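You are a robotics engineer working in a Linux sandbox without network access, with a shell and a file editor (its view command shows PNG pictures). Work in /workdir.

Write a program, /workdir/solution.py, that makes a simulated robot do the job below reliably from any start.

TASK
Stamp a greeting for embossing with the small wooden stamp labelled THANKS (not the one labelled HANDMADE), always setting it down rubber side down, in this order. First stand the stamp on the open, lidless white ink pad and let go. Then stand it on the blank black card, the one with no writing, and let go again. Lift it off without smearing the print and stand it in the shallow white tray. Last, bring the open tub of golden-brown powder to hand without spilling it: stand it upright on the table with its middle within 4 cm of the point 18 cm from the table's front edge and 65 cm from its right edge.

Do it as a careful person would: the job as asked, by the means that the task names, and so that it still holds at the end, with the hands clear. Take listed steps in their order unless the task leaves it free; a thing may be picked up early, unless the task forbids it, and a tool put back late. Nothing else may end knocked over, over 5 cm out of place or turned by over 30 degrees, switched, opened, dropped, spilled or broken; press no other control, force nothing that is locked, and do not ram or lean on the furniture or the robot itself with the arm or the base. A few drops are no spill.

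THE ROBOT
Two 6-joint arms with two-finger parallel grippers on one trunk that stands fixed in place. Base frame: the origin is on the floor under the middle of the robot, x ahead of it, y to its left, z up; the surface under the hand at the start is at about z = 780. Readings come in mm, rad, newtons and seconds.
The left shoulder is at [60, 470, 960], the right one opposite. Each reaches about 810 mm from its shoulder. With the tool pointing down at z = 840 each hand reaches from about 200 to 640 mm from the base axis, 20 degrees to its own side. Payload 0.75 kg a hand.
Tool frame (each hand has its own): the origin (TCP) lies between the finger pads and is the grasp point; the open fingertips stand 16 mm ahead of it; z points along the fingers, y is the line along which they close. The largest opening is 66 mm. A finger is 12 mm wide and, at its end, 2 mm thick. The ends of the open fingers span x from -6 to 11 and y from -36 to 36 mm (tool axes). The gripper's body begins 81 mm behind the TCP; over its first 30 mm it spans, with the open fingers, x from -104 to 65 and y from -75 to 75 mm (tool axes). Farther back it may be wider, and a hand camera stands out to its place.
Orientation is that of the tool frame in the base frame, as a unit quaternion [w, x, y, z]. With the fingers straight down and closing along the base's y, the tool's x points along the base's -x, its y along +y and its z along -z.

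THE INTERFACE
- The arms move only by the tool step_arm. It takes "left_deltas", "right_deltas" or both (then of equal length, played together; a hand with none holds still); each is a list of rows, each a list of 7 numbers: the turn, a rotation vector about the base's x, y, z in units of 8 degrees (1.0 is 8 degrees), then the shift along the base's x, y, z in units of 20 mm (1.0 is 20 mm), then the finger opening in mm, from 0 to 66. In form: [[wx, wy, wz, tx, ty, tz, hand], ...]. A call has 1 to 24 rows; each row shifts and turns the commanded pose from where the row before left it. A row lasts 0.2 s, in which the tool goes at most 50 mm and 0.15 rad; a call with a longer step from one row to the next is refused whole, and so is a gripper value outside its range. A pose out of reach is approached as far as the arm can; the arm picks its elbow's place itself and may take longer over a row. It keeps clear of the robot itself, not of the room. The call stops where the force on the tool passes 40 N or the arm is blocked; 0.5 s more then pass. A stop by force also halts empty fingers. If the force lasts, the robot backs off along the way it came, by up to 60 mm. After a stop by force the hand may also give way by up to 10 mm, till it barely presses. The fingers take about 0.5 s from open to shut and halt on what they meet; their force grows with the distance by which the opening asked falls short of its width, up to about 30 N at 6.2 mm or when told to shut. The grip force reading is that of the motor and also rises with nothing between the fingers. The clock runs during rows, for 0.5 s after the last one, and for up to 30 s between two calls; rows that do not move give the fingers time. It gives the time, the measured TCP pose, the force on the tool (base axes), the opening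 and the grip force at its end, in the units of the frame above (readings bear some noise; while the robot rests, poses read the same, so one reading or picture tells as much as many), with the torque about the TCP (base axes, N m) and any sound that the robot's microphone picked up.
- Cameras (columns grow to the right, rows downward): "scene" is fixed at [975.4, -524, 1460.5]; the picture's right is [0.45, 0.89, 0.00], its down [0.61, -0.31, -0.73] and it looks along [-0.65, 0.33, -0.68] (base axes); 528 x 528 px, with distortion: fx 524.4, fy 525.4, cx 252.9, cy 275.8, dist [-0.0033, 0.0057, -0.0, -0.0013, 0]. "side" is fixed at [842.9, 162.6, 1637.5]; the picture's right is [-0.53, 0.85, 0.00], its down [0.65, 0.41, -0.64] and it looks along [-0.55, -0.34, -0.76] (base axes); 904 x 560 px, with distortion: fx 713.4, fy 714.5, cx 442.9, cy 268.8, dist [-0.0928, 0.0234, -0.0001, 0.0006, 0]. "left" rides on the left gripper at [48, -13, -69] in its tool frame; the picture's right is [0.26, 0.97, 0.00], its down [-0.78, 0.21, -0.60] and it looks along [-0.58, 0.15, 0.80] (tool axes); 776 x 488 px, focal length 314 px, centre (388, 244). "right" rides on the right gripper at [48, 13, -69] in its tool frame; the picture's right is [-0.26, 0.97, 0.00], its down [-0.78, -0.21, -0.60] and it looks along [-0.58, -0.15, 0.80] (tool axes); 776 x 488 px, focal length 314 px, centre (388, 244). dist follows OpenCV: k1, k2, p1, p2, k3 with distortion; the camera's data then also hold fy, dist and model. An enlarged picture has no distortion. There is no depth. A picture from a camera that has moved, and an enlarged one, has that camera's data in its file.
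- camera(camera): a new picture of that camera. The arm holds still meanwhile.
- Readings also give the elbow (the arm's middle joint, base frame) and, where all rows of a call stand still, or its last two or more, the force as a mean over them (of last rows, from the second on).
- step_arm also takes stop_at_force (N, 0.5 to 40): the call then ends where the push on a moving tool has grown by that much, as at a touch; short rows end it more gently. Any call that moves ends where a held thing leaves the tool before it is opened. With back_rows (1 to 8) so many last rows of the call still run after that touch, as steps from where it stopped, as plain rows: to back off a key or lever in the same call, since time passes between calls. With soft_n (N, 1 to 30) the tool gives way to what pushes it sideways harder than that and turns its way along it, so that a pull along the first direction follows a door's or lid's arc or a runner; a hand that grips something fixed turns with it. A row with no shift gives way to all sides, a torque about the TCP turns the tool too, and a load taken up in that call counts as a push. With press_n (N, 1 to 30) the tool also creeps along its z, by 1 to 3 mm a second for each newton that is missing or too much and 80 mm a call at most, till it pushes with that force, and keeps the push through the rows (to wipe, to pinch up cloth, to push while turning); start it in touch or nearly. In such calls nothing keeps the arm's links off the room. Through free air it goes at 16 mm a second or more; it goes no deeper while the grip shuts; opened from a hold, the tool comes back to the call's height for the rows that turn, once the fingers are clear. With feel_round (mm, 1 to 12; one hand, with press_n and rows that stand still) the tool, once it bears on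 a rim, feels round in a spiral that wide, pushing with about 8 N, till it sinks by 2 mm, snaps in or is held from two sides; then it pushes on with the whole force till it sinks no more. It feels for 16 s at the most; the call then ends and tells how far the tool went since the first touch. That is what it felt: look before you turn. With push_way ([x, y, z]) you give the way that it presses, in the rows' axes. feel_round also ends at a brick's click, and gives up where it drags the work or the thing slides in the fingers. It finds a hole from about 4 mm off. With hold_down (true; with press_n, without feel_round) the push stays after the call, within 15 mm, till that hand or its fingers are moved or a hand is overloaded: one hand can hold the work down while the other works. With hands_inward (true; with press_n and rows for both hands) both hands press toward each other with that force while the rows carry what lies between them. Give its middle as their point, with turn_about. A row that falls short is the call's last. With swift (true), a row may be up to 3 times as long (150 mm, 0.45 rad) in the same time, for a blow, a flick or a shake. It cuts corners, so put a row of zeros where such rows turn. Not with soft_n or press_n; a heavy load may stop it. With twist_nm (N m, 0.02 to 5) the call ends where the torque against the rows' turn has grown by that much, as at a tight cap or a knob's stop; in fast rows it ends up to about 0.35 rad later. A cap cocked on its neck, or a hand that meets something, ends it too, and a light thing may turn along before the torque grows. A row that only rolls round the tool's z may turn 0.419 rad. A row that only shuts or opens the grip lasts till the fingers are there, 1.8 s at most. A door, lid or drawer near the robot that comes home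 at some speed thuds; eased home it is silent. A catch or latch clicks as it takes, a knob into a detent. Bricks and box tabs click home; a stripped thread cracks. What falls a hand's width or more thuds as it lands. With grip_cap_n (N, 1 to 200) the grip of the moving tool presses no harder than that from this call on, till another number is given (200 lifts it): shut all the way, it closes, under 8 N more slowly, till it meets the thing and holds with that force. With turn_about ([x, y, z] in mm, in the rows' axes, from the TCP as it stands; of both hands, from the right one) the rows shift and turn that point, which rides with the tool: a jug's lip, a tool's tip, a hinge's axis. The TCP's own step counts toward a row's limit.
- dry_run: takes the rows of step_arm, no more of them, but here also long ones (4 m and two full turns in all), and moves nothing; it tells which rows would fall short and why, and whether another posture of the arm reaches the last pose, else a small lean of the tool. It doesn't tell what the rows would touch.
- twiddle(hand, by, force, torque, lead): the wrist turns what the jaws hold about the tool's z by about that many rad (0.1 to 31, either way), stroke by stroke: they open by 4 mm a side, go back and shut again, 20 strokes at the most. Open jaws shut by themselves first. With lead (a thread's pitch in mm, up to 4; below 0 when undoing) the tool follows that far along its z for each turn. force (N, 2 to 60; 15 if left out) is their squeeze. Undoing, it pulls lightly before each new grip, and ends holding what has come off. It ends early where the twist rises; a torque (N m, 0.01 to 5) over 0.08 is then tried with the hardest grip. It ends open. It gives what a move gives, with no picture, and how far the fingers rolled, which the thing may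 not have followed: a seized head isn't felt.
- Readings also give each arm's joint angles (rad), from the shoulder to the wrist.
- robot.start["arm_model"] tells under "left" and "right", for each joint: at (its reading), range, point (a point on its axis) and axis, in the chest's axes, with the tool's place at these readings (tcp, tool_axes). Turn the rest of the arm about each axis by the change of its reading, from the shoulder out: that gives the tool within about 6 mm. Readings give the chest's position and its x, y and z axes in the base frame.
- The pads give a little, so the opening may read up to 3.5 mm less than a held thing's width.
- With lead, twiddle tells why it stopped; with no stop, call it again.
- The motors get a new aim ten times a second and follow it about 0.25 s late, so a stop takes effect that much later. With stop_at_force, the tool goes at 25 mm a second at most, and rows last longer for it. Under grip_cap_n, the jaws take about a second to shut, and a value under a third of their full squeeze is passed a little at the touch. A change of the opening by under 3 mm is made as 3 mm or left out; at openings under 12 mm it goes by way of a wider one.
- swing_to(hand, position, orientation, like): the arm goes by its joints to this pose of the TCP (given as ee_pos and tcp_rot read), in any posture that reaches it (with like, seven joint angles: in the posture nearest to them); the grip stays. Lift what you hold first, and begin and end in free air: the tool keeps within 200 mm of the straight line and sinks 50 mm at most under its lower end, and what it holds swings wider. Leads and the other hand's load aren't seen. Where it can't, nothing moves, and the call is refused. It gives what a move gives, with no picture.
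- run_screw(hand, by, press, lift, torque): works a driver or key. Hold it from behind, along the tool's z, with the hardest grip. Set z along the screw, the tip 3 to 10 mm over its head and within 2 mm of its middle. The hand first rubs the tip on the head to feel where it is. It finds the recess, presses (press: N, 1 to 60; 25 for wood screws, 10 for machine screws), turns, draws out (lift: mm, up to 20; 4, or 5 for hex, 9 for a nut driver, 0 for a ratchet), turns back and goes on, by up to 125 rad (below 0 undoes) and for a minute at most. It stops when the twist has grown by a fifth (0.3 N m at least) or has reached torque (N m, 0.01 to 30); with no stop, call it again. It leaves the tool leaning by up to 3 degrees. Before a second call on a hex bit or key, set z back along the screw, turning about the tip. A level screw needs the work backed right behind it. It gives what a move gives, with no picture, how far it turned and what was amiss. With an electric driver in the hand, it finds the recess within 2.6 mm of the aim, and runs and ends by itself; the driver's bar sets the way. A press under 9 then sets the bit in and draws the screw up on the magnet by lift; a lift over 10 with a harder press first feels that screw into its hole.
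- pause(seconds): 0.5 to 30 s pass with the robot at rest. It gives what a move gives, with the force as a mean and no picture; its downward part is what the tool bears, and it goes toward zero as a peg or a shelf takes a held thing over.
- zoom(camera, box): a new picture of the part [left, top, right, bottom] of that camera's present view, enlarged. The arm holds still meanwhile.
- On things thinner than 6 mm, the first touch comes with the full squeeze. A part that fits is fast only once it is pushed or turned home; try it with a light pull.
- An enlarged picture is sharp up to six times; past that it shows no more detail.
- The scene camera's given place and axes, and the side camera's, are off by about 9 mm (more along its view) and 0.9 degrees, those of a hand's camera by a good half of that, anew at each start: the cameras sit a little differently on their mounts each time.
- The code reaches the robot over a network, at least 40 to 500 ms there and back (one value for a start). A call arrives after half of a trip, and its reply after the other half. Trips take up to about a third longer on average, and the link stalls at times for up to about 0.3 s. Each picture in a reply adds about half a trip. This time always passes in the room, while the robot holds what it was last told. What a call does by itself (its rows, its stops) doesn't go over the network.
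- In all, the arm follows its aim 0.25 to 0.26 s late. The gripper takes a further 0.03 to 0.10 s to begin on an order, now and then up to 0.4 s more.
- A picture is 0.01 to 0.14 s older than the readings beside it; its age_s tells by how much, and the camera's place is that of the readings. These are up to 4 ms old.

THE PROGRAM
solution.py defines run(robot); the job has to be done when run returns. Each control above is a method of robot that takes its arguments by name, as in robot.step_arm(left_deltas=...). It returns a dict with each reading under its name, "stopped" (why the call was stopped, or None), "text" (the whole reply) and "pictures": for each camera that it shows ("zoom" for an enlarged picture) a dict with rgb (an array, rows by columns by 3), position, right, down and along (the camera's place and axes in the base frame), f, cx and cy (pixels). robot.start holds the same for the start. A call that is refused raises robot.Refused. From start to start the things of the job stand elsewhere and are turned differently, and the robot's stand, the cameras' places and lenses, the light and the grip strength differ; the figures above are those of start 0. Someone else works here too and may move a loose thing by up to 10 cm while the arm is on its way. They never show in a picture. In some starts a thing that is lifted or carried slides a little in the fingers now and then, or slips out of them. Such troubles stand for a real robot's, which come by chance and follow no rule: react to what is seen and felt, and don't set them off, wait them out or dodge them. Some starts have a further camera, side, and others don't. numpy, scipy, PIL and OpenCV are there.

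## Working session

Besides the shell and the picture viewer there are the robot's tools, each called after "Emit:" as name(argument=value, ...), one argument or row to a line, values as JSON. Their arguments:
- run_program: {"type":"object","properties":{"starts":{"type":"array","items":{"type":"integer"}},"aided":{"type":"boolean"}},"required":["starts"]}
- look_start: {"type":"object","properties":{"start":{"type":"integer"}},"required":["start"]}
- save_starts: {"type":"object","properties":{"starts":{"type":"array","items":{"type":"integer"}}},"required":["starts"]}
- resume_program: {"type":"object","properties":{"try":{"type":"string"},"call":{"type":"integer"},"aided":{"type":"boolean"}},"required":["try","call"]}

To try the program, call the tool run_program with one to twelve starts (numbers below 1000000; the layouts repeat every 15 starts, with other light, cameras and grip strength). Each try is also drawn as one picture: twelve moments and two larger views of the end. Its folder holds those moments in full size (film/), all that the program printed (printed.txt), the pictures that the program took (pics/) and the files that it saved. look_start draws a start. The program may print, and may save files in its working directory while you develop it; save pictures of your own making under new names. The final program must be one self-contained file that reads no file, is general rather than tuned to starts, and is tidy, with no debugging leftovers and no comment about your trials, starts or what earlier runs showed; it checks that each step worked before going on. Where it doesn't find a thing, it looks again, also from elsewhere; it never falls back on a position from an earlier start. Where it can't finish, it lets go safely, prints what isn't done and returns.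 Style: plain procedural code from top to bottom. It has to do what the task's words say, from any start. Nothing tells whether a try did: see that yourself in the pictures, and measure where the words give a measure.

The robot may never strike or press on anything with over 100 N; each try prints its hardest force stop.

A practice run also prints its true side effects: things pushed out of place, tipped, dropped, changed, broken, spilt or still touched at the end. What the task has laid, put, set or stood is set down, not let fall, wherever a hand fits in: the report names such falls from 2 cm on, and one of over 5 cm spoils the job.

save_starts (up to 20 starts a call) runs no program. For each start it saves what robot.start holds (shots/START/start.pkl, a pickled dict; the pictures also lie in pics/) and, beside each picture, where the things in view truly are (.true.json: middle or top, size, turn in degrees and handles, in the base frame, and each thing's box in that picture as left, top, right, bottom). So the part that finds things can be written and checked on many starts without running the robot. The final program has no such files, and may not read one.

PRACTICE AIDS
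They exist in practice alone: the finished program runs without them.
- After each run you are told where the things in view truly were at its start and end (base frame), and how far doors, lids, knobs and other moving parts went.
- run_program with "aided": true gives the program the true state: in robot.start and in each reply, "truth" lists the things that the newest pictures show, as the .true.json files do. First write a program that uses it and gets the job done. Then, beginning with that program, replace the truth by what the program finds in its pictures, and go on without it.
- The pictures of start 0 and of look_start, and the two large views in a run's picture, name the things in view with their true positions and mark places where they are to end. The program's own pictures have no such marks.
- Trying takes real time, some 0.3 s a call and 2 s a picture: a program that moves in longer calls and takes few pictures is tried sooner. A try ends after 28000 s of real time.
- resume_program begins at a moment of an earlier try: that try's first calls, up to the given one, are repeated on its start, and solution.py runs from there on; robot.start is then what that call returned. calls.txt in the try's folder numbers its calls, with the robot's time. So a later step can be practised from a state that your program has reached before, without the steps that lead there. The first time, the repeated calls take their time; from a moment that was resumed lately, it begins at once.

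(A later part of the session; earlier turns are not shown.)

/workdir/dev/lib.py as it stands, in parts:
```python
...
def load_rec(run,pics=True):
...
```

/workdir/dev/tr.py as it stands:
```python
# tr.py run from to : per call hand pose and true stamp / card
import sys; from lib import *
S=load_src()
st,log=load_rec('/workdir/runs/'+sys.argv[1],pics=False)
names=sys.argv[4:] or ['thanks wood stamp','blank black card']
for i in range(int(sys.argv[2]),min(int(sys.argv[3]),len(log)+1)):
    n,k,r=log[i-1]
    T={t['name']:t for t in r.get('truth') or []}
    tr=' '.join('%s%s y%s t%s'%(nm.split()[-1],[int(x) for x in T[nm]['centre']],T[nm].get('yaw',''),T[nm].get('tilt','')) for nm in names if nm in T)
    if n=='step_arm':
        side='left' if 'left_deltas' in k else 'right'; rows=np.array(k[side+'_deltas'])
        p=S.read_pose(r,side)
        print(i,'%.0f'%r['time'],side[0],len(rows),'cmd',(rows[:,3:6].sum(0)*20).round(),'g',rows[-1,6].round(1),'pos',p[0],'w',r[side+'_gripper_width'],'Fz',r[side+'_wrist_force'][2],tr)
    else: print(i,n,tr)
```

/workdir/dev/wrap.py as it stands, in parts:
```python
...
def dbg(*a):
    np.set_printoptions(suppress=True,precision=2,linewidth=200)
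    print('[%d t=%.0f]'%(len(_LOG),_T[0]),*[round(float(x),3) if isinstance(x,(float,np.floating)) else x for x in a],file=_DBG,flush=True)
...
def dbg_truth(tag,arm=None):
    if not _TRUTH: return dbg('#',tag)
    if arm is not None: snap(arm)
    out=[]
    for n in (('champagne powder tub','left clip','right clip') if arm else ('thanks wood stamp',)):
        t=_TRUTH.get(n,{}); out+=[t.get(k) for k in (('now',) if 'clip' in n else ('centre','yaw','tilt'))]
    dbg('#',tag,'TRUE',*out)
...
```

View /workdir/pics/v.png

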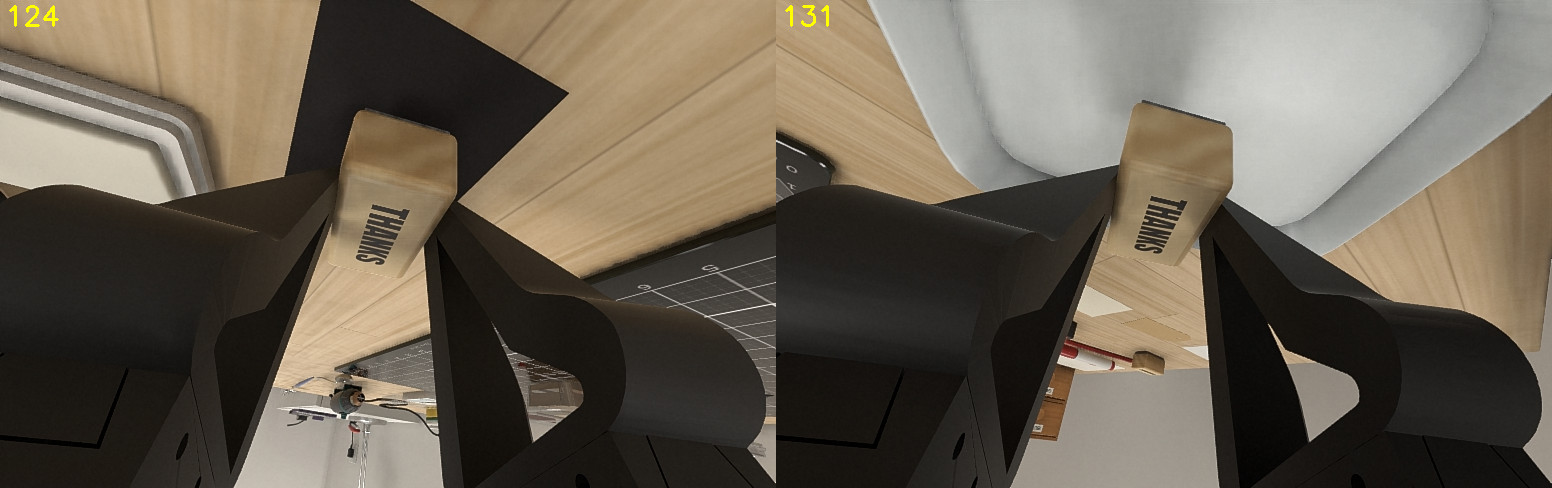

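```bash
cd /workdir/dev && cat > ev.py <<'EOF'
# ev.py runs... : things that moved while nothing was gripped, slips, stops
import sys; from lib import *
for run in sys.argv[1:]:
    run=run.rstrip('/').split('/')[-1]
    st,log=load_rec('/workdir/runs/'+run,pics=False); T={t['name']:t for t in st.get('truth') or []}; out=[]; w={'left':66,'right':66}
    for i,(n,k,r) in enumerate(log,1):
        held=min(w.values())<27.8
        for s in w: w[s]=r.get(s+'_gripper_width',w[s])
        held=held or min(w.values())<27.8
        if r.get('stopped'): out.append('%d STOP %s'%(i,r['stopped'][:70]))
        for t in r.get('truth') or []:
            o=T.get(t['name']); T[t['name']]=t
            if not o or 'centre' not in o or 'clip' in t['name']: continue
            d=np.subtract(t['centre'],o['centre'])
            if np.linalg.norm(d)>6 and not(held and t['name'] in('thanks wood stamp','champagne powder tub')): out.append('%d MOVED %s %s by %s yaw %s>%s tilt %s'%(i,t['name'],o['centre'],d,o.get('yaw'),t.get('yaw'),t.get('tilt')))
    d=open('/workdir/runs/'+run+'/dbg.txt').read()
    print(run,'plans',d.count('] plan'),'false',d.count('False'),*out,sep='\n    ' if 0 else ' | ')
EOF
python3 ev.py ../runs/01[012]_* ../runs/009*; sed -n '/^\[112/,/^\[125/p' ../runs/012_start9/dbg.txt | cut -c1-110; python3 tr.py 012_start9 112 119 | cut -c1-100
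```

```text
010_start0 | plans | 1 | false | 0
010_start4 | plans | 1 | false | 1 | 127 MOVED blank black card [452.0, -70.0, 780.0] by [15.  2.  0.] yaw None>None tilt None | 128 MOVED blank black card [467.0, -68.0, 780.0] by [24.  5.  0.] yaw None>None tilt None
011_start0 | plans | 1 | false | 0
011_start4 | plans | 1 | false | 0
012_start1 | plans | 6 | false | 1 | 93 STOP stopped in row 6 (right hand): the held thing left the tool; the comma | 161 STOP stopped in row 6 (left hand): the held thing left the tool; the comman
012_start11 | plans | 5 | false | 2
012_start2 | plans | 4 | false | 0
012_start3 | plans | 4 | false | 0
012_start5 | plans | 4 | false | 0
012_start6 | plans | 5 | false | 1 | 90 STOP stopped in row 1 (right hand): the held thing left the tool; the comma
012_start7 | plans | 4 | false | 0
012_start9 | plans | 5 | false | 0
009_start0 | plans | 4 | false | 0 | 105 MOVED blank black card [400.0, -120.0, 780.0] by [-11.  -8.   1.] yaw None>None tilt None
009_start4 | plans | 5 | false | 1 | 124 MOVED blank black card [449.0, -70.0, 780.0] by [-10.  -2.   0.] yaw None>None tilt None | 161 STOP stopped in row 6 (right hand): the held thing left the tool; the comma
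[112 t=197] label 0.966 [446.48 -68.93 807.04] 112.575 0.67
[112 t=197] centre [-4.62  5.62 59.97] 0.536
[119 t=207] label 0.961 [446.48 -68.98 807.07] 112.589 0.608
[119 t=207] # released TRUE [449.0, -70.0, 794.0] 113.0 0
[123 t=212] find tray 0.968 0.801 [466. 118. 801.] 142.5
[123 t=212] plan tray 2.413 ('left', np.float64(-67.40767259308323), np.float64(33.0), 50.0)
[127 t=218] label 0.968 [446.72 -69.19 807.02] 112.607 0.726
[127 t=218] centre [-2.41  2.06 60.46] 0.034
[131 t=223] label 0.95 [446.39 -68.93 807.55] 112.564 0.539
[131 t=223] centre [-1.53  1.77 20.5 ] 0.356
[133 t=225] label 0.92 [446.35 -68.96 807.79] 112.59 0.229
[133 t=225] centre [-3.92 -0.06 -0.22] 0.329
[135 t=227] label 0.922 [446.27 -68.6  807.88] 112.638 0.303
[135 t=227] centre [ 0.47  0.05 -0.94] 0.333
[140 t=233] slack 4 1.738
[141 t=235] closed 26.9
[141 t=235] # grasped TRUE [452.0, -74.0, 813.0] 113.0 2
[142 t=235] label 0.922 [448.91 -72.12 827.94] 112.78 1.747
[142 t=235] slid [ 1.46 -0.33  1.27] [ 0.18 -0.11  0.61] 26.9
[148 t=247] label 0.919 [471.61 117.06 842.94] -158.099 2.199
[148 t=247] slid [-0.65 -0.1  -1.71] [ 0.1  -0.03 -0.91] 26.9
[148 t=247] still tray 0.978 0.265
[152 t=254] touch [ 2.92 -1.06  2.15] short 7.146
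[153 t=255] # delivered True TRUE [473.0, 116.0, 798.0] -157.0 1
[157 t=260] label 0.968 [470.95 117.11 810.11] -157.434 0.336
[157 t=260] # released TRUE [473.0, 116.0, 797.0] -157.0 0
[161 t=266] find tray 0.991 0.789 [464. 120. 801.] 141.5
[164 t=274] find tub 0.962 1.0 [ 754. -270.  822.] 165.0
[164 t=274] rim 0.511 [ 746.5 -270.   827. ]
[164 t=274] plan tub 4.688 ('right', (1, 0, -1, 0.6108652381980153, 0.3141592653589793), array([ 0.,  0., 42.]
[167 t=280] rim 0.475 [ 747.  -269.5  827. ]
[169 t=283] rim 0.254 [ 758.  -258.5  818. ]
[173 t=290] pinched 8.8
[174 t=290] # pinched TRUE [753.0, -273.0, 808.0] 76.0 1 62.0 96.0
[176 t=292] # tub stop TRUE [750.0, -276.0, 808.0] 76.0 1 62.0 96.0
[176 t=295] MOVED champagne powder tub [750.0, -276.0, 808.0] 76.0 [679.0, -298.0, 807.0] 76.0
[177 t=298] MOVED champagne powder tub [679.0, -298.0, 807.0] 76.0 [610.0, -318.0, 815.0] 76.0
[178 t=301] MOVED champagne powder tub [610.0, -318.0, 815.0] 76.0 [540.0, -340.0, 820.0] 76.0
[179 t=303] MOVED champagne powder tub [540.0, -340.0, 820.0] 76.0 [467.0, -359.0, 821.0] 76.0
[181 t=303] # tub stop TRUE [467.0, -359.0, 821.0] 76.0 8 62.0 96.0
[185 t=310] touch [-0.25  0.42 -2.94] short 2.059
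[186 t=312] touch [-1.16  0.51 -5.83] short 3.171
[187 t=314] touch [-1.7   0.92 -9.02] short 3.978
[188 t=316] touch [-1.79  1.   -9.92] short 7.083
[190 t=317] # tub delivered True TRUE [465.0, -360.0, 801.0] 75.0 0 62.0 96.0
[197 t=327] find tub 0.937 0.998 [ 462.79 -359.95  822.  ] 169.0
[197 t=327] rim 0.352 [ 462.79 -359.45  822.  ]
[198 t=331] real time 757.387 cpu 33.063
112 camera stamp[449, -70, 794] y113.0 t0 card[449, -70, 780] y t
113 200 l 6 cmd [ 11. -20. -32.] g 50.0 pos [440.7 -56.1 822.1] w 50.0 Fz 2.4 stamp[449, -70, 794] y
114 201 l 3 cmd [ 3. -3. 21.] g 50.0 pos [441.5 -55.9 822.4] w 50.0 Fz -3.6 stamp[449, -70, 794] y11
115 203 l 3 cmd [-3.  4. -5.] g 50.0 pos [438.2 -52.6 815.7] w 50.0 Fz -5.7 stamp[449, -70, 794] y11
116 204 l 1 cmd [ -1.   1. -11.] g 50.0 pos [438.1 -52.6 815.7] w 50.0 Fz -2.3 stamp[449, -70, 794] 
117 205 l 1 cmd [0. 0. 0.] g 50.0 pos [438.1 -52.6 815.8] w 50.0 Fz -2.9 stamp[449, -70, 794] y113.0
118 207 l 7 cmd [-10.  26.  50.] g 50.0 pos [427.  -30.  856.4] w 50.0 Fz -6.5 stamp[449, -70, 794] 
```

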